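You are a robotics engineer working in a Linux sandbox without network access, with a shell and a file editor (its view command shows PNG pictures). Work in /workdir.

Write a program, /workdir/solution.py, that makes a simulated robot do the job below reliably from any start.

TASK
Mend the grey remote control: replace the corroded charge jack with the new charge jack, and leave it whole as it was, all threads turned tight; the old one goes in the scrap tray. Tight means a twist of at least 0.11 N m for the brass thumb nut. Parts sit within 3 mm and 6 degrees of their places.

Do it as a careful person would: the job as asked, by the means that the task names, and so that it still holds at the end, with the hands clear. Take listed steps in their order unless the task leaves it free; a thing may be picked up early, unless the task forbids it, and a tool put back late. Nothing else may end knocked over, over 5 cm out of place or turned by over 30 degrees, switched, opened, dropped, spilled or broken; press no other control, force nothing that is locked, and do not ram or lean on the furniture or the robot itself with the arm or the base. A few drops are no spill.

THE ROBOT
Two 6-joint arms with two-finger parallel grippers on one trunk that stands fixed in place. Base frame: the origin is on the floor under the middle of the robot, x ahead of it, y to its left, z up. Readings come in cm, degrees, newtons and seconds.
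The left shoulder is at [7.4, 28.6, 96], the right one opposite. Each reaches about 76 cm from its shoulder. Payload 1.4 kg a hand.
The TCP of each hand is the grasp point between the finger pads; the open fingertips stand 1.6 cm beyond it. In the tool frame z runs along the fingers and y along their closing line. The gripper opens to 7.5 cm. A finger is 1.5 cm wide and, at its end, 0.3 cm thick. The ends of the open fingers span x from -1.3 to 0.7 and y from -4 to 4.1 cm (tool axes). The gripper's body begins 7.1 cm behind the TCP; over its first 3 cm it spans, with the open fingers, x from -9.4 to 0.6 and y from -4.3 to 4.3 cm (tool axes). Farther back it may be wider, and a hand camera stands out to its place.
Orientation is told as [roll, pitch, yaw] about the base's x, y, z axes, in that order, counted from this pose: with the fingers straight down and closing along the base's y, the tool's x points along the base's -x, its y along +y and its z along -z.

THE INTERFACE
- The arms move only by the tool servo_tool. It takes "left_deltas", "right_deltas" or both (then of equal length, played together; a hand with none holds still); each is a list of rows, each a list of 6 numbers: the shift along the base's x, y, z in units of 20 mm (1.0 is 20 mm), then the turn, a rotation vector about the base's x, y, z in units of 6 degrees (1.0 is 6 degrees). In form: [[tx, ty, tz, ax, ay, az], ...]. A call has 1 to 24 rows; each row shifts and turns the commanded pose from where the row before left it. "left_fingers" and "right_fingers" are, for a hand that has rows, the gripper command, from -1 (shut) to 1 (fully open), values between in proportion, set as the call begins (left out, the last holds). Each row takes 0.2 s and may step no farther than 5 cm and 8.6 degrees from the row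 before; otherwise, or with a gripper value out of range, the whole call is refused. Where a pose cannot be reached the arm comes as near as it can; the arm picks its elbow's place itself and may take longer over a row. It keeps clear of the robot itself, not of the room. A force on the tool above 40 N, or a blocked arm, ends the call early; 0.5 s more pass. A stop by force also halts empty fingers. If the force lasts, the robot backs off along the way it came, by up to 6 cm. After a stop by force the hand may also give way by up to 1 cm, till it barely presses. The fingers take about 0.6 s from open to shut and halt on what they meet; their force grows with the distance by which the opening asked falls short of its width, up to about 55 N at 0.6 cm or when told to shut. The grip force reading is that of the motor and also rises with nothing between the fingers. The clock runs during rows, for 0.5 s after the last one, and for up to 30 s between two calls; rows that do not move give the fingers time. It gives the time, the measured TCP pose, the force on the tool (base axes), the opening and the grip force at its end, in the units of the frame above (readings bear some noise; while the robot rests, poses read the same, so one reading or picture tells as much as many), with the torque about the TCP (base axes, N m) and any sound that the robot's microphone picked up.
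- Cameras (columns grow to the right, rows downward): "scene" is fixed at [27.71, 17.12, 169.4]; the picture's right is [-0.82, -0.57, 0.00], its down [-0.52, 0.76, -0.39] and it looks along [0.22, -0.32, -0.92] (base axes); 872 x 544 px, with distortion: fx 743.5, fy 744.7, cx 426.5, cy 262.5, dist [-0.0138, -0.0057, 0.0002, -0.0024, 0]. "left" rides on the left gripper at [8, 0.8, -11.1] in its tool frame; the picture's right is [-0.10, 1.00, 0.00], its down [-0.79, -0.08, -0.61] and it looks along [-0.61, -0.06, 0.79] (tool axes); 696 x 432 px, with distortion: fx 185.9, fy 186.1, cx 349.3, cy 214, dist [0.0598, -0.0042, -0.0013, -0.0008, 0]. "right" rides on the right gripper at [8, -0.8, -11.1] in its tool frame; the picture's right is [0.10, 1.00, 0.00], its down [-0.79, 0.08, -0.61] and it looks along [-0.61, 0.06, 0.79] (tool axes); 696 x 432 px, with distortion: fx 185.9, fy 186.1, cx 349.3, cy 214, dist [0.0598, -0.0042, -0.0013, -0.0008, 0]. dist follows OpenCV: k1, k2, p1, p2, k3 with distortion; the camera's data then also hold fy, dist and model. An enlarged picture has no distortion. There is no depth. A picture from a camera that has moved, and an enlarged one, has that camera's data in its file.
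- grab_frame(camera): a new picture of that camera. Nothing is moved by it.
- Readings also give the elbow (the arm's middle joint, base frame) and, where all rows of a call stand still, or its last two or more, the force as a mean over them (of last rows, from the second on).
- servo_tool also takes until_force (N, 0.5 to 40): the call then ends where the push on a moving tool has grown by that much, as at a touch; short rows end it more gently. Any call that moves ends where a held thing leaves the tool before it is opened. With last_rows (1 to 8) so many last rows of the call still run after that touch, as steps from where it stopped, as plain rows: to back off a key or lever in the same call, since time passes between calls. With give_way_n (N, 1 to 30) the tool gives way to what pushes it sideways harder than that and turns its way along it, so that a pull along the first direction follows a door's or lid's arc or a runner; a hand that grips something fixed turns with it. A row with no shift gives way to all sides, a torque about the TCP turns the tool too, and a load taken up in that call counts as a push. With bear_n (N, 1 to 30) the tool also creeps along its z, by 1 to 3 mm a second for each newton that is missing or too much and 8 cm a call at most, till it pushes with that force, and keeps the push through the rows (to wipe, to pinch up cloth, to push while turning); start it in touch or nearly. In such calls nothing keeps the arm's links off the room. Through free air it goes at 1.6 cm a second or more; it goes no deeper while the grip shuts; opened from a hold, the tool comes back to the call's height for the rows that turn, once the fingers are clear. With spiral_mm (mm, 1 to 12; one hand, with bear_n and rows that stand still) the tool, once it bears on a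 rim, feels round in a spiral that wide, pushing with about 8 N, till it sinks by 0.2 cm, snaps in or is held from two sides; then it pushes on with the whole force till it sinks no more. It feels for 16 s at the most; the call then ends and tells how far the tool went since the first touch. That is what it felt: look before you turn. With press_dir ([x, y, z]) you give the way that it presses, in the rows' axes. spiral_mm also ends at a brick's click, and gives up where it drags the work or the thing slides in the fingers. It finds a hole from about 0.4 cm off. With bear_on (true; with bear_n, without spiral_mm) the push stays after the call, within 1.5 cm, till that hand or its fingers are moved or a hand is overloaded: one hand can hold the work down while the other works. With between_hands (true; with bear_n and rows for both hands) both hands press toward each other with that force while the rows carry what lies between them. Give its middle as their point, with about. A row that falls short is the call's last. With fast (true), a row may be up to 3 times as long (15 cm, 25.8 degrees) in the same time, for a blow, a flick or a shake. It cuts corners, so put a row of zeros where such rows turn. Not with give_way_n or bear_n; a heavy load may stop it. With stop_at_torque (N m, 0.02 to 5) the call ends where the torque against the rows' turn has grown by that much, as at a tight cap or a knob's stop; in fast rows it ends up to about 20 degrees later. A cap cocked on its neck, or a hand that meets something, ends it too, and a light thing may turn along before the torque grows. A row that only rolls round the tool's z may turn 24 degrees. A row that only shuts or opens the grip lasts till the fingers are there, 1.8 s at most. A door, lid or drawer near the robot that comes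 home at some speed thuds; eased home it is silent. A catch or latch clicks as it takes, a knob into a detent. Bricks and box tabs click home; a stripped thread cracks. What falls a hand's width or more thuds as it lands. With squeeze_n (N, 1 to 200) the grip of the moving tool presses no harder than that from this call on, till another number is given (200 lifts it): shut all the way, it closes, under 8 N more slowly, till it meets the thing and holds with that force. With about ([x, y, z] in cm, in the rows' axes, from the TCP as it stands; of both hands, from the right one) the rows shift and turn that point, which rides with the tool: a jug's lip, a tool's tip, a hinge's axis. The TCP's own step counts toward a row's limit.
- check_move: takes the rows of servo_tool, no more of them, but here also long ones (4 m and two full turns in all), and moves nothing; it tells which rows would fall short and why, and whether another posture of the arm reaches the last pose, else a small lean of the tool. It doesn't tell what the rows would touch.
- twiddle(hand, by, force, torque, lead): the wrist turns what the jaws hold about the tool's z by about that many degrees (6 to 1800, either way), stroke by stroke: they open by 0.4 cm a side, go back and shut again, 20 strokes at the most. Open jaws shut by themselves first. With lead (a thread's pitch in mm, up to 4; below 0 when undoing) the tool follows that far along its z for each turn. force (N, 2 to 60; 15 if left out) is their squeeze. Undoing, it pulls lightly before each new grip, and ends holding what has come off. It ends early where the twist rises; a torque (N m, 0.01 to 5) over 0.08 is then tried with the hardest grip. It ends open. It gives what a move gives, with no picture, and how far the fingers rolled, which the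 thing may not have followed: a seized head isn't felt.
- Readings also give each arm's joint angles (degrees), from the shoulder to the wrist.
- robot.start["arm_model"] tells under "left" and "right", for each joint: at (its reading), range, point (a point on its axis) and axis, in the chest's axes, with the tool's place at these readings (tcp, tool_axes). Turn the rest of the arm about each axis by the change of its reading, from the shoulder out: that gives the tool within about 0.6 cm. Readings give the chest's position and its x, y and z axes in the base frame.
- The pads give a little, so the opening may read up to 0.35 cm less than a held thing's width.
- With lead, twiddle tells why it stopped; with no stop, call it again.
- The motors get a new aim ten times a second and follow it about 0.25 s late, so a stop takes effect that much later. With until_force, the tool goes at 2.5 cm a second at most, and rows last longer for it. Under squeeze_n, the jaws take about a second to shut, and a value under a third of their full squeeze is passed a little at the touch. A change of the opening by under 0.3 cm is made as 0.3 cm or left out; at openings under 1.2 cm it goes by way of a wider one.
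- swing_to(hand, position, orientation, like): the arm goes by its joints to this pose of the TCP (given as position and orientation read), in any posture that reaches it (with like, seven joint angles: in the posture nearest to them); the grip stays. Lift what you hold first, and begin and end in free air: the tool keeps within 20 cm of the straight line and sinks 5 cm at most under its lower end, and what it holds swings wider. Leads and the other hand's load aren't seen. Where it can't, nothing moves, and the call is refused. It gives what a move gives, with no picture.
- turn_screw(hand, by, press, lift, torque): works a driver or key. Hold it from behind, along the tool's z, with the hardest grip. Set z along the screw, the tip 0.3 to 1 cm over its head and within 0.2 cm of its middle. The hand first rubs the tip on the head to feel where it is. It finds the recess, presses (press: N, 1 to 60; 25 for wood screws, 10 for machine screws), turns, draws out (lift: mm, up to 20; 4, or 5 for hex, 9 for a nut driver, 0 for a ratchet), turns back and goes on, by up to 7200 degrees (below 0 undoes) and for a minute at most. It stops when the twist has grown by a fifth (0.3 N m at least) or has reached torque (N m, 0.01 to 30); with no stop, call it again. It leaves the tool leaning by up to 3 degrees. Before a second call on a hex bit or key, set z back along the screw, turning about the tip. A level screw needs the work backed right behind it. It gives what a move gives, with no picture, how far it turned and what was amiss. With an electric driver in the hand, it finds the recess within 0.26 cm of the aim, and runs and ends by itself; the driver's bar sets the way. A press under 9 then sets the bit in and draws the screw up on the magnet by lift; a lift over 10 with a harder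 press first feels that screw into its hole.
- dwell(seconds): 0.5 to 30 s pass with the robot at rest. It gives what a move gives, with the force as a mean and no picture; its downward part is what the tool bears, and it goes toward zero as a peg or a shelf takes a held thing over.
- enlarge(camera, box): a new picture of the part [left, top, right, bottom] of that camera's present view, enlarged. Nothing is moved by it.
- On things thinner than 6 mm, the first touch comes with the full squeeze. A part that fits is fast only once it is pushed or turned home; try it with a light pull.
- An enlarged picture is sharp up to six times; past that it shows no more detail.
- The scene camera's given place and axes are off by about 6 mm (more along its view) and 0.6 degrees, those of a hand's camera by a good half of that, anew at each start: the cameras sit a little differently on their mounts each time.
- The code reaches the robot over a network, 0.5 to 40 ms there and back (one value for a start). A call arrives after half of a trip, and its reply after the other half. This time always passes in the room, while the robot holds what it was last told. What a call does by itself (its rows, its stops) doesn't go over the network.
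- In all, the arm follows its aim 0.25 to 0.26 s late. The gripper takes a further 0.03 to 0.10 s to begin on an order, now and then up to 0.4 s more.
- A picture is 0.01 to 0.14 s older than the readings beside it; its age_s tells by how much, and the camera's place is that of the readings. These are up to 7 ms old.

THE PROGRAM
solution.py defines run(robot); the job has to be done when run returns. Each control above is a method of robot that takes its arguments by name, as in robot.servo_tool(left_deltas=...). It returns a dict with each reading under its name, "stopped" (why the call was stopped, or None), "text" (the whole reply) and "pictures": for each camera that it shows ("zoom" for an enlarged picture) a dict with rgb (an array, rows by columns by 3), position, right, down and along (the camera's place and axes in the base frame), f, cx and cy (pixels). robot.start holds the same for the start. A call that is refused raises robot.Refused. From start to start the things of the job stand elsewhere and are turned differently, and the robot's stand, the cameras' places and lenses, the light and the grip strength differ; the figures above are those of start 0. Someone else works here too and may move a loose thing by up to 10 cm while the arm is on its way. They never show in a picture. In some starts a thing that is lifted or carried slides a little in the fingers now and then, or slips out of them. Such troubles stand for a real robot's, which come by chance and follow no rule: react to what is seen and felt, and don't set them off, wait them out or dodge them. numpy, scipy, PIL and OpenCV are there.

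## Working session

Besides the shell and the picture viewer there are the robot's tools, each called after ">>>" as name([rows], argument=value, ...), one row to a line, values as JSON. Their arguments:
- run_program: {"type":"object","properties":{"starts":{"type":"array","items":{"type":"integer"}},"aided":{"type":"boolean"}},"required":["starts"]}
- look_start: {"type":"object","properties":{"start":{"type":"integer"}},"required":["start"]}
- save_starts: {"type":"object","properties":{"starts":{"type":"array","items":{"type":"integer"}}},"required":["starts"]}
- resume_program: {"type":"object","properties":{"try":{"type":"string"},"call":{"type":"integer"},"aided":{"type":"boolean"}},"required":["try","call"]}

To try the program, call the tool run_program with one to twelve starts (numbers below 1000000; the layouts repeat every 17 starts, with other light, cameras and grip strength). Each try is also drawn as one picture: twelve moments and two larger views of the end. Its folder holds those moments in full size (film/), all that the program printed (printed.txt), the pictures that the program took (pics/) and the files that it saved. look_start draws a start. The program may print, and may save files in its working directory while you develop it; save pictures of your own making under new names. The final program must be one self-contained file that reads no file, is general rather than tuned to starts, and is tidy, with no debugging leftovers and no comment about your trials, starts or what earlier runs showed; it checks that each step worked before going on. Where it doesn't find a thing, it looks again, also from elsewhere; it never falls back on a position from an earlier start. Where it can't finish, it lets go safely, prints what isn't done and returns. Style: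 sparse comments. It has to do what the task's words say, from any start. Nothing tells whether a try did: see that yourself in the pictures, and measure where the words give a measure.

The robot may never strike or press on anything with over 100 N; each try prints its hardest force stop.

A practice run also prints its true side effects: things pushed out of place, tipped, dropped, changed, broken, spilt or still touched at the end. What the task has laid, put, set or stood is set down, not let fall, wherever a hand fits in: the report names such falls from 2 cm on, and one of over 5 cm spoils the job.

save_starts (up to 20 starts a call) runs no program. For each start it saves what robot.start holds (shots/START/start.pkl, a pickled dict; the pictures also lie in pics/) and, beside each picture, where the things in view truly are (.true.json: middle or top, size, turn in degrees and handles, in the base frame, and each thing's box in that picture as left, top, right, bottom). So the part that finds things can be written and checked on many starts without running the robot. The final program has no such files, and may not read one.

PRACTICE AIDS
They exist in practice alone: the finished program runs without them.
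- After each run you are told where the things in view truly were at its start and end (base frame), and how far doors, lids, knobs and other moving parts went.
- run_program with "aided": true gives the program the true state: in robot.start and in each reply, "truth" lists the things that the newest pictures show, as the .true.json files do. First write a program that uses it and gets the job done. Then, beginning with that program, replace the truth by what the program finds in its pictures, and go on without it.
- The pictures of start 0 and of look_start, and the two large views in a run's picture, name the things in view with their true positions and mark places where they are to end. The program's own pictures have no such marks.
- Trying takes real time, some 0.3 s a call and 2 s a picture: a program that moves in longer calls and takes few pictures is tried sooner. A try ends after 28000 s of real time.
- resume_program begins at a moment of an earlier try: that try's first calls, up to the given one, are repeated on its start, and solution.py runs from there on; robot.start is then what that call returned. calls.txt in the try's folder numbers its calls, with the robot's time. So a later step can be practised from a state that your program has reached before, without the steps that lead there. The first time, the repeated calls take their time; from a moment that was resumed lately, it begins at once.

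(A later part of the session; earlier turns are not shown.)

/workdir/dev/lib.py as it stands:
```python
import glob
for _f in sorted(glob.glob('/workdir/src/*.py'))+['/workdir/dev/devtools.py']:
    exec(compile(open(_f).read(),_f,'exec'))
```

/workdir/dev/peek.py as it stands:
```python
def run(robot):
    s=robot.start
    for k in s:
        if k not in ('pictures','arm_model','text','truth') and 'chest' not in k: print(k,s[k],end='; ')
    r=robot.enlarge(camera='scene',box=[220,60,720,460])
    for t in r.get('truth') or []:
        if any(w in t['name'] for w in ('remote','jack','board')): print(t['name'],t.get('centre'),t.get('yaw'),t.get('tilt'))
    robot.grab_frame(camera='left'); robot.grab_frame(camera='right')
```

```bash
cd /workdir; ls -la dev/rake.py dev/under.py dev/peek.py dev/moves.py; head -40 dev/rake.py; cat dev/moves.py | head -30
```

```text
-rw-r--r-- 1 agent agent  778 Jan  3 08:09 dev/moves.py
-rw-r--r-- 1 agent agent  444 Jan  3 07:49 dev/peek.py
-rw-r--r-- 1 agent agent 2387 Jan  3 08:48 dev/rake.py
-rw-r--r-- 1 agent agent 1404 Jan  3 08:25 dev/under.py
import sys; sys.path.insert(0,'/workdir/dev')
import os; os.chdir('/tmp')
from lib import *
import pickle
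class R: start=pickle.load(open('/workdir/shots/100/start.pkl','rb'))
job=Repair(R())
def plan(job,spot):
    clamp=job.clamp; solid=job.obstacles(clamp); hollow=[(np.eye(4),(-2.65,-5.3,2.75),(12.8,13.65,6.1)),*solid[1:]]
    hand=hand_points(1.8); bar=np.r_[grid((-0.9,-2.8),(0.91,2.8),1,0.6).reshape(-1,3)]
    options=[]; job.chosen=[]
    for yaw,sense,radius,sweep in itertools.product(range(0,360,10),(1,-1),(5,8),(30,45,60,75)):
        start=flat(*spot,0.35,yaw)@pose((-2.5*sense,1.2,0)); pivot=apply(start,(2.5*sense,radius-1.2,0))
        wipes=[turned(start,(0,0,sense*a*DEG),pivot) for a in range(0,sweep+1,15)]
        track=[apply(T,(1.9*sense,-1.2,3)) for T in wipes]
        room=clearance(track[-1:],solid)
        if room<max(0,clearance(track[:1],solid)+1.5) or clearance(np.array(track[1:])-(0,0,2.7),hollow)<0.8 or over_mat(track[-1])<1.5: continue
        entry=next((start@pose((0,y,0)) for y in range(0,9) if clearance(apply(start@pose((0,y,0)),bar),solid)>0.6),None)
        if entry is None: continue
        path=[raised(entry,6),entry,*wipes]
        for turn,pitch in itertools.product((90,-90),(0,-11,-25)):
            grip=hand_at(0,6.2,0.7,turn,pitch); pts=np.r_[apply(grip,hand),bar]
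            c=clearance(np.concatenate([apply(T,pts) for T in path]),hollow)
            if c>0.35: 
              for arm in job.arms: options.append((6/min(room+1,4)+sweep/100+0.5/min(c,1),arm.name[0],yaw,sense*radius,sweep,turn,pitch,room,c,arm,grip,[T@grip for T in path]))
    for o in sorted(options,key=lambda o:o[0]):
        if o[-3].reaches(clamp.pose@o[-2]) and all(o[-3].posture(T) is not None for T in o[-1]): return '%s y%d s%d w%d t%d p%d r%.1f c%.1f'%o[1:9]
    return 'none(%d)'%len(options)
for sx,sy in ((31.9,-10.4),(36.9,-15.4),(36.9,-5.4),(41.9,-0.4),(41.9,-20.4),(46.9,-5.4),(46.9,-15.4)):
    for a in job.arms: a.locate(flat(sx,sy,75.2)); a.chain.high[2]=148*DEG; a.chain.low[3]=-70*DEG
    job.pack.pose=flat(-6,22); job.clamp.pose=flat(-4,-19); job.nut.pose=flat(6,-18); job.old.pose=None; job.tray.pose=flat(10,24)
    print(sx,sy)
    for d in (-0.5,0.65,2.2):
        t=time.time()
        print('  ',d,[plan(job,s) for s in [(-2.65+d,y) for y in (-1.5,2.3,6,10)]+[(x,13.65-d) for x in (1,5,9)]+[(5,-5.3+d)]],'%.1f'%(time.time()-t))
import glob,re,numpy as np
for f in sorted(glob.glob('/workdir/runs/*/log.txt')):
    last={}; n=0
    for l in open(f):
        m=re.match(r'(\d+) (\w) sight (\w+ \w+) .*T\((\S+) (\S+) (\S+) y(\S+) t(\d+)\)',l)
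        if ' load ' in l or 'STOP' in l: last={k:v for k,v in last.items() if k in('scrap tray',) or (k=='new jack' and n<5)}
        if l.startswith('====='):
            w=l.split()[1]; n=int(w) if w.isdigit() else 5
        if m:
            if '(0, 0)' not in l and re.search(r'\(-?\d+, -?\d+\)',l): continue
            p=np.array(m.groups()[3:7],float); k=m[3]
            if k in last and np.hypot(*(p-last[k])[:2])>1.5 and abs(p[2])<1.5 and abs(last[k][2])<1.5: print(f.split('/')[3],m[1],k,last[k],p,'%.1f'%np.hypot(*(p-last[k])[:2]))
            last[k]=p
```

```bash
cd /workdir && cp dev/rig2.py solution.py
```

```text
(no output)
```

>>> run_program(starts=[700,701,702,703,705,708,710,713], aided=true)

```text
start 700: the program ran to its end; ended at 586 s after 335 calls; force stops 0; side effects: none; picture: runs/083_start700/film.png
truly, at the start (base frame, cm): yellow battery pack middle [46.9, 3.0, 81.5], turned -90.0 degrees; red pack clamp middle [46.9, -3.3, 82.4], turned -90.0 degrees; new charge jack middle [46.5, 12.6, 75.9], turned 34.0 degrees; brass thumb nut middle [46.9, -5.4, 83.2], turned -90.0 degrees; scrap tray top [52.0, 20.2, 75.6], turned -13.0 degrees; grey remote control middle [52.9, -1.2, 79.4], turned -90.0 degrees; scrap tray middle [52.0, 20.2, 76.1], turned -13.0 degrees; repair board middle [52.5, -3.2, 76.2], turned -90.0 degrees
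truly, at the end (base frame, cm): yellow battery pack middle [39.7, 17.6, 76.6], turned -90.0 degrees; red pack clamp middle [42.7, -22.2, 76.1], turned -90.0 degrees; new charge jack middle [39.8, 8.7, 75.9], turned -89.0 degrees; brass thumb nut middle [52.8, -23.3, 75.9], turned -64.0 degrees; corroded charge jack middle [51.9, 19.6, 76.3], turned -89.0 degrees; scrap tray top [52.0, 20.2, 75.6], turned -13.0 degrees; grey remote control middle [52.9, -1.2, 79.4], turned -90.0 degrees; repair board middle [52.5, -3.1, 76.2], turned -90.0 degrees; scrap tray middle [52.0, 20.2, 76.1], turned -13.0 degrees; repair leaflet middle [82.0, 1.0, 87.3], turned -88.0 degrees; brown carton right bottom flap middle [60.2, 54.5, 74.4], turned to -0.0 degrees (shut 90.0, open 0.0); orange t-shirt middle [70.8, -47.6, 77.7], its own corners (two of the hem, then the upper outer ends) [[72.8, -53.1, 74.3], [69.1, -47.7, 74.1], [72.5, -38.3, 74.1], [75.7, -45.5, 74.1]], the middle of its top edge [72.5, -43.7, 79.3], 17% lying open; brown carton back bottom flap middle [59.8, 57.5, 75.1], turned to 0.0 degrees (shut 90.0, open 0.0); brown carton right wall middle [68.0, 54.5, 74.4], turned to 2.0 degrees (shut 90.0, open 0.0)
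truly, parts that move: brown carton right bottom flap turns from 90 (shut) to 0 (open) degrees: -0 at the start, -0 to -0 on the way, -0 at the end; brown carton back bottom flap turns from 90 (shut) to 0 (open) degrees: 0 at the start, 0 to 0 on the way, 0 at the end; brown carton right wall turns from 90 (shut) to 0 (open) degrees: 2 at the start, 2 to 2 on the way, 2 at the end; brown carton back wall turns from 90 (shut) to 0 (open) degrees: 178 at the start, 178 to 178 on the way, 178 at the end; brown carton right top flap turns from 90 (shut) to 0 (open) degrees: -0 at the start, -0 to -0 on the way, -0 at the end
hide@243 get@265 hide@265 get@290 pick@290

start 701: the program ran to its end; ended at 913 s after 522 calls; force stops 0; side effects: none; picture: runs/083_start701/film.png
truly, at the start (base frame, cm): yellow battery pack middle [46.9, -7.0, 81.5], turned -90.0 degrees; red pack clamp middle [46.9, -13.3, 82.4], turned -90.0 degrees; new charge jack middle [43.5, 2.3, 75.9], turned 14.0 degrees; brass thumb nut middle [46.9, -15.4, 83.2], turned -90.0 degrees; scrap tray top [51.8, 10.2, 75.6], turned 36.0 degrees; scrap tray middle [51.8, 10.2, 76.1], turned 36.0 degrees; grey remote control middle [52.9, -11.2, 79.4], turned -90.0 degrees; repair board middle [52.5, -13.2, 76.2], turned -90.0 degrees
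truly, at the end (base frame, cm): yellow battery pack middle [40.3, 11.6, 76.6], turned -90.0 degrees; red pack clamp middle [40.4, -26.6, 76.1], turned -81.0 degrees; new charge jack middle [43.1, -4.7, 75.9], turned -83.0 degrees; brass thumb nut middle [52.7, -33.2, 75.9], turned 49.0 degrees; corroded charge jack middle [52.1, 9.8, 76.3], turned -90.0 degrees; scrap tray top [51.8, 10.2, 75.6], turned 36.0 degrees; grey remote control middle [52.9, -11.1, 79.4], turned -90.0 degrees; repair board middle [52.5, -13.2, 76.2], turned -90.0 degrees; repair leaflet middle [83.5, -15.8, 87.3], turned -88.0 degrees; brown carton back bottom flap middle [59.8, 47.5, 75.1], turned to 0.0 degrees (shut 90.0, open 0.0); brown carton right bottom flap middle [60.2, 44.5, 74.4], turned to -0.0 degrees (shut 90.0, open 0.0); scrap tray middle [51.8, 10.2, 76.1], turned 36.0 degrees; orange t-shirt middle [70.8, -57.6, 77.7], its own corners (two of the hem, then the upper outer ends) [[72.8, -63.1, 74.3], [69.1, -57.7, 74.1], [72.5, -48.3, 74.1], [75.7, -55.5, 74.1]], the middle of its top edge [72.5, -53.7, 79.3], 17% lying open; brown carton front bottom flap middle [59.8, 61.5, 74.2], turned to 0.0 degrees (shut 90.0, open 0.0); brown carton right wall middle [68.0, 44.5, 74.4], turned to 2.0 degrees (shut 90.0, open 0.0); brown carton back wall middle [68.0, 47.5, 75.1], turned to 178.0 degrees (shut 90.0, open 0.0)
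truly, parts that move: brown carton right bottom flap turns from 90 (shut) to 0 (open) degrees: -0 at the start, -0 to -0 on the way, -0 at the end; brown carton back bottom flap turns from 90 (shut) to 0 (open) degrees: 0 at the start, 0 to 0 on the way, 0 at the end; brown carton front bottom flap turns from 90 (shut) to 0 (open) degrees: 0 at the start, 0 to 0 on the way, 0 at the end; brown carton right wall turns from 90 (shut) to 0 (open) degrees: 2 at the start, 2 to 2 on the way, 2 at the end; brown carton back wall turns from 90 (shut) to 0 (open) degrees: 178 at the start, 178 to 178 on the way, 178 at the end; brown carton right top flap turns from 90 (shut) to 0 (open) degrees: -0 at the start, -0 to -0 on the way, -0 at the end; brown carton left bottom flap turns from 90 (shut) to 0 (open) degrees: 0 at the start, 0 to 0 on the way, 0 at the end
hide@266 get@332 T(-0.90 2.57 0.00 y-0 t0) ->T(-3.80 10.57 0.00 y7 t0) hide@409 [416 the pack clamp has moved] T(-3.80 10.57 0.00 y7 t0) [444 the new jack lies where no hand gets at it] T(-3.80 10.57 0.00 y7 t0) [454 the new jack lies where no hand gets at it] T(-3.80 10.57 0.00 y7 t0) [464 the new jack lies where no hand gets at it] T(-3.80 10.57 0.00 y7 t0) [480 the new jack lies where no hand gets at it] T(-3.80 10.57 0.00 y7 t0) [495 the new jack lies where no hand gets at it] GAVE UP

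start 702: the program ran to its end; ended at 898 s after 486 calls; force stops 0; side effects: mend clamp is still touched; picture: runs/083_start702/film.png
truly, at the start (base frame, cm): yellow battery pack middle [46.9, -7.0, 81.5], turned -90.0 degrees; red pack clamp middle [46.9, -13.3, 82.4], turned -90.0 degrees; new charge jack middle [41.2, -3.4, 75.9], turned -146.0 degrees; brass thumb nut middle [46.9, -15.4, 83.2], turned -90.0 degrees; scrap tray top [54.9, 10.0, 75.6], turned -103.0 degrees; grey remote control middle [52.9, -11.2, 79.4], turned -90.0 degrees; repair board middle [52.5, -13.2, 76.2], turned -90.0 degrees; scrap tray middle [54.9, 10.0, 76.1], turned -103.0 degrees
truly, at the end (base frame, cm): yellow battery pack middle [40.0, 8.7, 76.6], turned -90.0 degrees; red pack clamp middle [50.1, 3.9, 77.5], turned -150.0 degrees; brass thumb nut middle [52.6, -33.3, 75.9], turned 49.0 degrees; scrap tray top [54.9, 10.0, 75.6], turned -103.0 degrees; scrap tray middle [54.9, 10.0, 76.1], turned -103.0 degrees; grey remote control middle [52.9, -11.2, 79.4], turned -90.0 degrees; repair board middle [52.5, -13.2, 76.2], turned -90.0 degrees; red tape gun middle [72.3, 25.9, 76.9], turned 2.0 degrees; repair leaflet middle [84.3, -11.3, 87.3], turned -79.0 degrees; brown carton right bottom flap middle [60.2, 44.5, 74.4], turned to -0.0 degrees (shut 90.0, open 0.0); brown carton right wall middle [68.0, 44.5, 74.4], turned to 2.0 degrees (shut 90.0, open 0.0); brown carton back bottom flap middle [59.8, 47.5, 75.1], turned to 0.0 degrees (shut 90.0, open 0.0); brown carton back wall middle [68.0, 47.5, 75.1], turned to 178.0 degrees (shut 90.0, open 0.0)
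truly, parts that move: brown carton right bottom flap turns from 90 (shut) to 0 (open) degrees: -0 at the start, -0 to -0 on the way, -0 at the end; brown carton back bottom flap turns from 90 (shut) to 0 (open) degrees: 0 at the start, 0 to 0 on the way, 0 at the end; brown carton right wall turns from 90 (shut) to 0 (open) degrees: 2 at the start, 2 to 2 on the way, 2 at the end; brown carton back wall turns from 90 (shut) to 0 (open) degrees: 178 at the start, 178 to 178 on the way, 178 at the end; brown carton right top flap turns from 90 (shut) to 0 (open) degrees: -0 at the start, -0 to -0 on the way, -0 at the end; brown carton front bottom flap turns from 90 (shut) to 0 (open) degrees: 0 at the start, 0 to 0 on the way, 0 at the end; brown carton back top flap turns from 90 (shut) to 0 (open) degrees: 0 at the start, 0 to 0 on the way, 0 at the end
hide@254 [259 the new jack has moved] get@362 T(2.70 12.97 0.00 y94 t0) ->T(0.20 14.57 0.00 y41 t0) T(0.20 14.57 0.00 y41 t0) [482 no hand has room there] [484 no hand has room there]   ~~~~~~~~~~~^^
  File "/workdir/src/f_job.py", line 408, in recover
    self.park(arm)
    ~~~~~~~~~^^^^^
  File "/workdir/src/e_bench.py", line 514, in park
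    self.set_down(self.use(arm), self.free_spot(arm, inv(arm.held), proviso))
                                 ~~~~~~~~~~~~~~^^^^^^^^^^^^^^^^^^^^^^^^^^^^^
  File "/workdir/src/e_bench.py", line 503, in free_spot
    return self.choose(sorted(options, key=lambda option: option[0])[:2500], None, 0.6, proviso)[1]
           ~~~~~~~~~~~^^^^^^^^^^^^^^^^^^^^^^^^^^^^^^^^^^^^^^^^^^^^^^^^^^^^^^^^^^^^^^^^^^^^^^^^^^
  File "/workdir/src/e_bench.py", line 334, in choose
    raise NoRoom("no hand has room there")
lib.NoRoom: no hand has room there

start 703: the program ran to its end; ended at 611 s after 346 calls; force stops 0; side effects: none; picture: runs/083_start703/film.png
truly, at the start (base frame, cm): yellow battery pack middle [31.9, -2.0, 81.5], turned -90.0 degrees; red pack clamp middle [31.9, -8.3, 82.4], turned -90.0 degrees; new charge jack middle [38.9, 6.0, 75.9], turned -32.0 degrees; brass thumb nut middle [31.9, -10.4, 83.2], turned -90.0 degrees; corroded charge jack middle [31.9, 1.9, 79.2], turned -90.0 degrees; scrap tray top [38.4, 15.1, 75.6], turned -80.0 degrees; grey remote control middle [37.9, -6.2, 79.4], turned -90.0 degrees; repair board middle [37.5, -8.2, 76.2], turned -90.0 degrees; scrap tray middle [38.4, 15.1, 76.1], turned -80.0 degrees; repair leaflet middle [70.0, -9.1, 87.3], turned -92.0 degrees
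truly, at the end (base frame, cm): yellow battery pack middle [25.9, 13.8, 76.6], turned -90.0 degrees; red pack clamp middle [28.1, -27.2, 76.1], turned -90.0 degrees; new charge jack middle [31.7, 9.9, 75.9], turned -90.0 degrees; brass thumb nut middle [37.9, -28.3, 75.9], turned -60.0 degrees; corroded charge jack middle [38.5, 14.6, 76.3], turned -90.0 degrees; scrap tray top [38.4, 15.1, 75.6], turned -80.0 degrees; grey remote control middle [37.8, -6.0, 79.4], turned -90.0 degrees; repair board middle [37.5, -8.2, 76.2], turned -90.0 degrees; brown carton right bottom flap middle [45.2, 49.5, 74.4], turned to -0.0 degrees (shut 90.0, open 0.0); brown carton back bottom flap middle [44.8, 52.5, 75.1], turned to 0.0 degrees (shut 90.0, open 0.0); scrap tray middle [38.4, 15.1, 76.1], turned -80.0 degrees; repair leaflet middle [70.0, -9.1, 87.3], turned -92.0 degrees; brown carton right wall middle [53.0, 49.5, 74.4], turned to 2.0 degrees (shut 90.0, open 0.0); brown carton back wall middle [53.0, 52.5, 75.1], turned to 178.0 degrees (shut 90.0, open 0.0); red tape gun middle [57.3, 30.9, 76.9], turned 2.0 degrees; orange t-shirt middle [55.8, -52.6, 77.7], its own corners (two of the hem, then the upper outer ends) [[57.8, -58.1, 74.3], [54.1, -52.7, 74.1], [57.5, -43.3, 74.1], [60.7, -50.5, 74.1]], the middle of its top edge [57.5, -48.7, 79.3], 17% lying open
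truly, parts that move: brown carton right bottom flap turns from 90 (shut) to 0 (open) degrees: -0 at the start, -0 to -0 on the way, -0 at the end; brown carton back bottom flap turns from 90 (shut) to 0 (open) degrees: 0 at the start, 0 to 0 on the way, 0 at the end; brown carton right wall turns from 90 (shut) to 0 (open) degrees: 2 at the start, 2 to 2 on the way, 2 at the end; brown carton back wall turns from 90 (shut) to 0 (open) degrees: 178 at the start, 178 to 178 on the way, 178 at the end; brown carton front bottom flap turns from 90 (shut) to 0 (open) degrees: 0 at the start, 0 to 0 on the way, 0 at the end
hide@243 get@284 hide@284 get@304 pick@304

start 705: the program ran to its end; ended at 1150 s after 634 calls; force stops 0; side effects: none; picture: runs/083_start705/film.png
truly, at the start (base frame, cm): yellow battery pack middle [46.9, -7.0, 81.5], turned -90.0 degrees; red pack clamp middle [46.9, -13.3, 82.4], turned -90.0 degrees; new charge jack middle [50.5, 2.2, 75.9], turned 49.0 degrees; brass thumb nut middle [46.9, -15.4, 83.2], turned -90.0 degrees; scrap tray top [57.0, 8.3, 75.6], turned -90.0 degrees; grey remote control middle [52.9, -11.2, 79.4], turned -90.0 degrees; scrap tray middle [57.0, 8.3, 76.1], turned -90.0 degrees; repair board middle [52.5, -13.2, 76.2], turned -90.0 degrees
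truly, at the end (base frame, cm): yellow battery pack middle [40.5, 8.7, 76.6], turned -90.0 degrees; red pack clamp middle [43.0, -34.1, 76.1], turned -90.0 degrees; new charge jack middle [46.8, 8.5, 75.9], turned -90.0 degrees; brass thumb nut middle [52.8, -33.3, 75.9], turned -96.0 degrees; corroded charge jack middle [57.6, 6.9, 76.3], turned -73.0 degrees; scrap tray top [57.0, 8.3, 75.6], turned -90.0 degrees; grey remote control middle [52.9, -11.2, 79.4], turned -90.0 degrees; repair board middle [52.5, -13.2, 76.2], turned -90.0 degrees; repair leaflet middle [82.9, -14.9, 87.3], turned -81.0 degrees; scrap tray middle [57.0, 8.3, 76.1], turned -90.0 degrees; orange t-shirt middle [70.8, -57.6, 77.7], its own corners (two of the hem, then the upper outer ends) [[72.8, -63.1, 74.3], [69.1, -57.7, 74.1], [72.5, -48.3, 74.1], [75.7, -55.5, 74.1]], the middle of its top edge [72.5, -53.7, 79.3], 17% lying open; brown carton right bottom flap middle [60.2, 44.5, 74.4], turned to -0.0 degrees (shut 90.0, open 0.0); brown carton back bottom flap middle [59.8, 47.5, 75.1], turned to 0.0 degrees (shut 90.0, open 0.0)
truly, parts that move: brown carton right bottom flap turns from 90 (shut) to 0 (open) degrees: -0 at the start, -0 to -0 on the way, -0 at the end; brown carton back bottom flap turns from 90 (shut) to 0 (open) degrees: 0 at the start, 0 to 0 on the way, 0 at the end; brown carton right wall turns from 90 (shut) to 0 (open) degrees: 2 at the start, 2 to 2 on the way, 2 at the end; brown carton back wall turns from 90 (shut) to 0 (open) degrees: 178 at the start, 178 to 178 on the way, 178 at the end; brown carton right top flap turns from 90 (shut) to 0 (open) degrees: -0 at the start, -0 to -0 on the way, -0 at the end
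hide@257 get@350 T(4.20 13.27 0.00 y91 t0) ->T(9.20 16.17 0.00 y135 t0) hide@417 get@501 T(-1.80 4.47 0.00 y-0 t0) ->T(-5.70 0.27 0.00 y30 t0) pick@563

start 708: the program ran to its end; ended at 1136 s after 601 calls; force stops 0; side effects: none; picture: runs/083_start708/film.png
truly, at the start (base frame, cm): yellow battery pack middle [41.9, -7.0, 81.5], turned -90.0 degrees; red pack clamp middle [41.9, -13.3, 82.4], turned -90.0 degrees; new charge jack middle [50.3, 1.2, 75.9], turned 93.0 degrees; brass thumb nut middle [41.9, -15.4, 83.2], turned -90.0 degrees; scrap tray top [52.0, 8.3, 75.6], turned -90.0 degrees; grey remote control middle [47.9, -11.2, 79.4], turned -90.0 degrees; repair board middle [47.5, -13.2, 76.2], turned -90.0 degrees; scrap tray middle [52.0, 8.3, 76.1], turned -90.0 degrees
truly, at the end (base frame, cm): yellow battery pack middle [34.6, 8.9, 76.6], turned -89.0 degrees; red pack clamp middle [37.8, -32.1, 76.1], turned -89.0 degrees; new charge jack middle [41.6, 6.8, 75.9], turned -90.0 degrees; brass thumb nut middle [48.0, -33.2, 75.9], turned 50.0 degrees; scrap tray top [52.0, 8.4, 75.6], turned -90.0 degrees; grey remote control middle [47.8, -11.0, 79.4], turned -90.0 degrees; repair board middle [47.5, -13.1, 76.2], turned -90.0 degrees; repair leaflet middle [74.4, -14.3, 87.3], turned -88.0 degrees; brown carton right bottom flap middle [55.2, 44.5, 74.4], turned to -0.0 degrees (shut 90.0, open 0.0); brown carton back bottom flap middle [54.8, 47.5, 75.1], turned to 0.0 degrees (shut 90.0, open 0.0); scrap tray middle [52.0, 8.4, 76.1], turned -90.0 degrees; orange t-shirt middle [65.8, -57.6, 77.7], its own corners (two of the hem, then the upper outer ends) [[67.8, -63.1, 74.3], [64.1, -57.7, 74.1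], [67.5, -48.3, 74.1], [70.7, -55.5, 74.1]], the middle of its top edge [67.5, -53.7, 79.3], 17% lying open; brown carton right wall middle [63.0, 44.5, 74.4], turned to 2.0 degrees (shut 90.0, open 0.0); brown carton back wall middle [63.0, 47.5, 75.1], turned to 178.0 degrees (shut 90.0, open 0.0); brown carton front bottom flap middle [54.8, 61.5, 74.2], turned to 0.0 degrees (shut 90.0, open 0.0); brown carton left bottom flap middle [55.2, 64.5, 74.8], turned to 0.0 degrees (shut 90.0, open 0.0)
truly, parts that move: brown carton right bottom flap turns from 90 (shut) to 0 (open) degrees: -0 at the start, -0 to -0 on the way, -0 at the end; brown carton back bottom flap turns from 90 (shut) to 0 (open) degrees: 0 at the start, 0 to 0 on the way, 0 at the end; brown carton right wall turns from 90 (shut) to 0 (open) degrees: 2 at the start, 2 to 2 on the way, 2 at the end; brown carton back wall turns from 90 (shut) to 0 (open) degrees: 178 at the start, 178 to 178 on the way, 178 at the end; brown carton front bottom flap turns from 90 (shut) to 0 (open) degrees: 0 at the start, 0 to 0 on the way, 0 at the end; brown carton left bottom flap turns from 90 (shut) to 0 (open) degrees: 0 at the start, 0 to 0 on the way, 0 at the end; brown carton right top flap turns from 90 (shut) to 0 (open) degrees: -0 at the start, -0 to -0 on the way, -0 at the end; brown carton back top flap turns from 90 (shut) to 0 (open) degrees: 0 at the start, 0 to 0 on the way, 0 at the end
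hide@245 get@327 T(-1.50 6.67 0.00 y-90 t0) ->T(-5.90 1.77 0.00 y-152 t0) hide@389 get@474 T(-2.00 4.97 0.00 y-90 t0) ->T(-5.70 0.87 0.00 y-129 t0) pick@533

start 710: the program ran to its end; ended at 602 s after 349 calls; force stops 0; side effects: none; picture: runs/083_start710/film.png
truly, at the start (base frame, cm): yellow battery pack middle [36.9, -7.0, 81.5], turned -90.0 degrees; red pack clamp middle [36.9, -13.3, 82.4], turned -90.0 degrees; new charge jack middle [38.8, 5.7, 75.9], turned 141.0 degrees; brass thumb nut middle [36.9, -15.4, 83.2], turned -90.0 degrees; scrap tray top [47.0, 8.3, 75.6], turned -90.0 degrees; grey remote control middle [42.9, -11.2, 79.4], turned -90.0 degrees; repair board middle [42.5, -13.2, 76.2], turned -90.0 degrees; scrap tray middle [47.0, 8.3, 76.1], turned -90.0 degrees
truly, at the end (base frame, cm): yellow battery pack middle [29.7, 8.8, 76.6], turned -91.0 degrees; red pack clamp middle [32.9, -32.3, 76.1], turned -90.0 degrees; new charge jack middle [36.9, 6.0, 75.9], turned -89.0 degrees; brass thumb nut middle [42.7, -33.4, 75.9], turned -68.0 degrees; corroded charge jack middle [46.9, 8.0, 76.3], turned -90.0 degrees; scrap tray top [47.0, 8.3, 75.6], turned -90.0 degrees; grey remote control middle [42.9, -11.1, 79.4], turned -90.0 degrees; repair board middle [42.5, -13.2, 76.2], turned -90.0 degrees; brown carton right bottom flap middle [50.2, 44.5, 74.4], turned to -0.0 degrees (shut 90.0, open 0.0); brown carton back bottom flap middle [49.8, 47.5, 75.1], turned to 0.0 degrees (shut 90.0, open 0.0); scrap tray middle [47.0, 8.3, 76.1], turned -90.0 degrees; repair leaflet middle [74.9, -8.8, 87.3], turned -79.0 degrees; orange t-shirt middle [60.8, -57.6, 77.7], its own corners (two of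 the hem, then the upper outer ends) [[62.8, -63.1, 74.3], [59.1, -57.7, 74.1], [62.5, -48.3, 74.1], [65.7, -55.5, 74.1]], the middle of its top edge [62.5, -53.7, 79.3], 17% lying open; brown carton right wall middle [58.0, 44.5, 74.4], turned to 2.0 degrees (shut 90.0, open 0.0); brown carton back wall middle [58.0, 47.5, 75.1], turned to 178.0 degrees (shut 90.0, open 0.0)
truly, parts that move: brown carton right bottom flap turns from 90 (shut) to 0 (open) degrees: -0 at the start, -0 to -0 on the way, -0 at the end; brown carton back bottom flap turns from 90 (shut) to 0 (open) degrees: 0 at the start, 0 to 0 on the way, 0 at the end; brown carton right wall turns from 90 (shut) to 0 (open) degrees: 2 at the start, 2 to 2 on the way, 2 at the end; brown carton back wall turns from 90 (shut) to 0 (open) degrees: 178 at the start, 178 to 178 on the way, 178 at the end; brown carton front bottom flap turns from 90 (shut) to 0 (open) degrees: 0 at the start, 0 to 0 on the way, 0 at the end; brown carton left bottom flap turns from 90 (shut) to 0 (open) degrees: 0 at the start, 0 to 0 on the way, 0 at the end; brown carton right top flap turns from 90 (shut) to 0 (open) degrees: -0 at the start, -0 to -0 on the way, -0 at the end
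[188 the left arm stopped: stopped in row 24 (left hand): the hel] hide@244 get@287 hide@287 get@306 pick@306

start 713: the program ran to its end; ended at 1156 s after 657 calls; force stops 0; side effects: none; picture: runs/083_start713/film.png
truly, at the start (base frame, cm): yellow battery pack middle [46.9, 3.0, 81.5], turned -90.0 degrees; red pack clamp middle [46.9, -3.3, 82.4], turned -90.0 degrees; new charge jack middle [41.2, 10.8, 75.9], turned -104.0 degrees; brass thumb nut middle [46.9, -5.4, 83.2], turned -90.0 degrees; scrap tray top [57.0, 18.3, 75.6], turned -90.0 degrees; grey remote control middle [52.9, -1.2, 79.4], turned -90.0 degrees; scrap tray middle [57.0, 18.3, 76.1], turned -90.0 degrees; repair board middle [52.5, -3.2, 76.2], turned -90.0 degrees
truly, at the end (base frame, cm): yellow battery pack middle [46.3, 19.4, 76.6], turned -91.0 degrees; red pack clamp middle [40.0, -19.8, 76.1], turned -90.0 degrees; new charge jack middle [39.8, 16.5, 75.9], turned -89.0 degrees; brass thumb nut middle [52.9, -23.2, 75.9], turned -65.0 degrees; corroded charge jack middle [57.1, 17.5, 76.3], turned -90.0 degrees; scrap tray top [57.1, 18.3, 75.6], turned -91.0 degrees; grey remote control middle [52.8, -1.1, 79.4], turned -90.0 degrees; repair board middle [52.5, -3.2, 76.2], turned -90.0 degrees; repair leaflet middle [85.4, -3.6, 87.3], turned -94.0 degrees; scrap tray middle [57.1, 18.3, 76.1], turned -91.0 degrees; orange t-shirt middle [70.8, -47.6, 77.7], its own corners (two of the hem, then the upper outer ends) [[72.8, -53.1, 74.3], [69.1, -47.7, 74.1], [72.5, -38.3, 74.1], [75.7, -45.5, 74.1]], the middle of its top edge [72.5, -43.7, 79.3], 17% lying open; brown carton right bottom flap middle [60.2, 54.5, 74.4], turned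 to -0.0 degrees (shut 90.0, open 0.0); brown carton back bottom flap middle [59.8, 57.5, 75.1], turned to 0.0 degrees (shut 90.0, open 0.0)
truly, parts that move: brown carton right bottom flap turns from 90 (shut) to 0 (open) degrees: -0 at the start, -0 to -0 on the way, -0 at the end; brown carton back bottom flap turns from 90 (shut) to 0 (open) degrees: 0 at the start, 0 to 0 on the way, 0 at the end; brown carton right wall turns from 90 (shut) to 0 (open) degrees: 2 at the start, 2 to 2 on the way, 2 at the end; brown carton back wall turns from 90 (shut) to 0 (open) degrees: 178 at the start, 178 to 178 on the way, 178 at the end; brown carton right top flap turns from 90 (shut) to 0 (open) degrees: -0 at the start, -0 to -0 on the way, -0 at the end; brown carton back top flap turns from 90 (shut) to 0 (open) degrees: 0 at the start, 0 to 0 on the way, 0 at the end
hide@267 [272 the new jack has moved] get@382 T(5.10 13.47 0.00 y180 t0) ->T(9.10 15.67 0.00 y-124 t0) hide@442 get@534 T(5.20 13.87 0.00 y-179 t0) ->T(9.60 16.07 0.00 y-124 t0) pick@590
```

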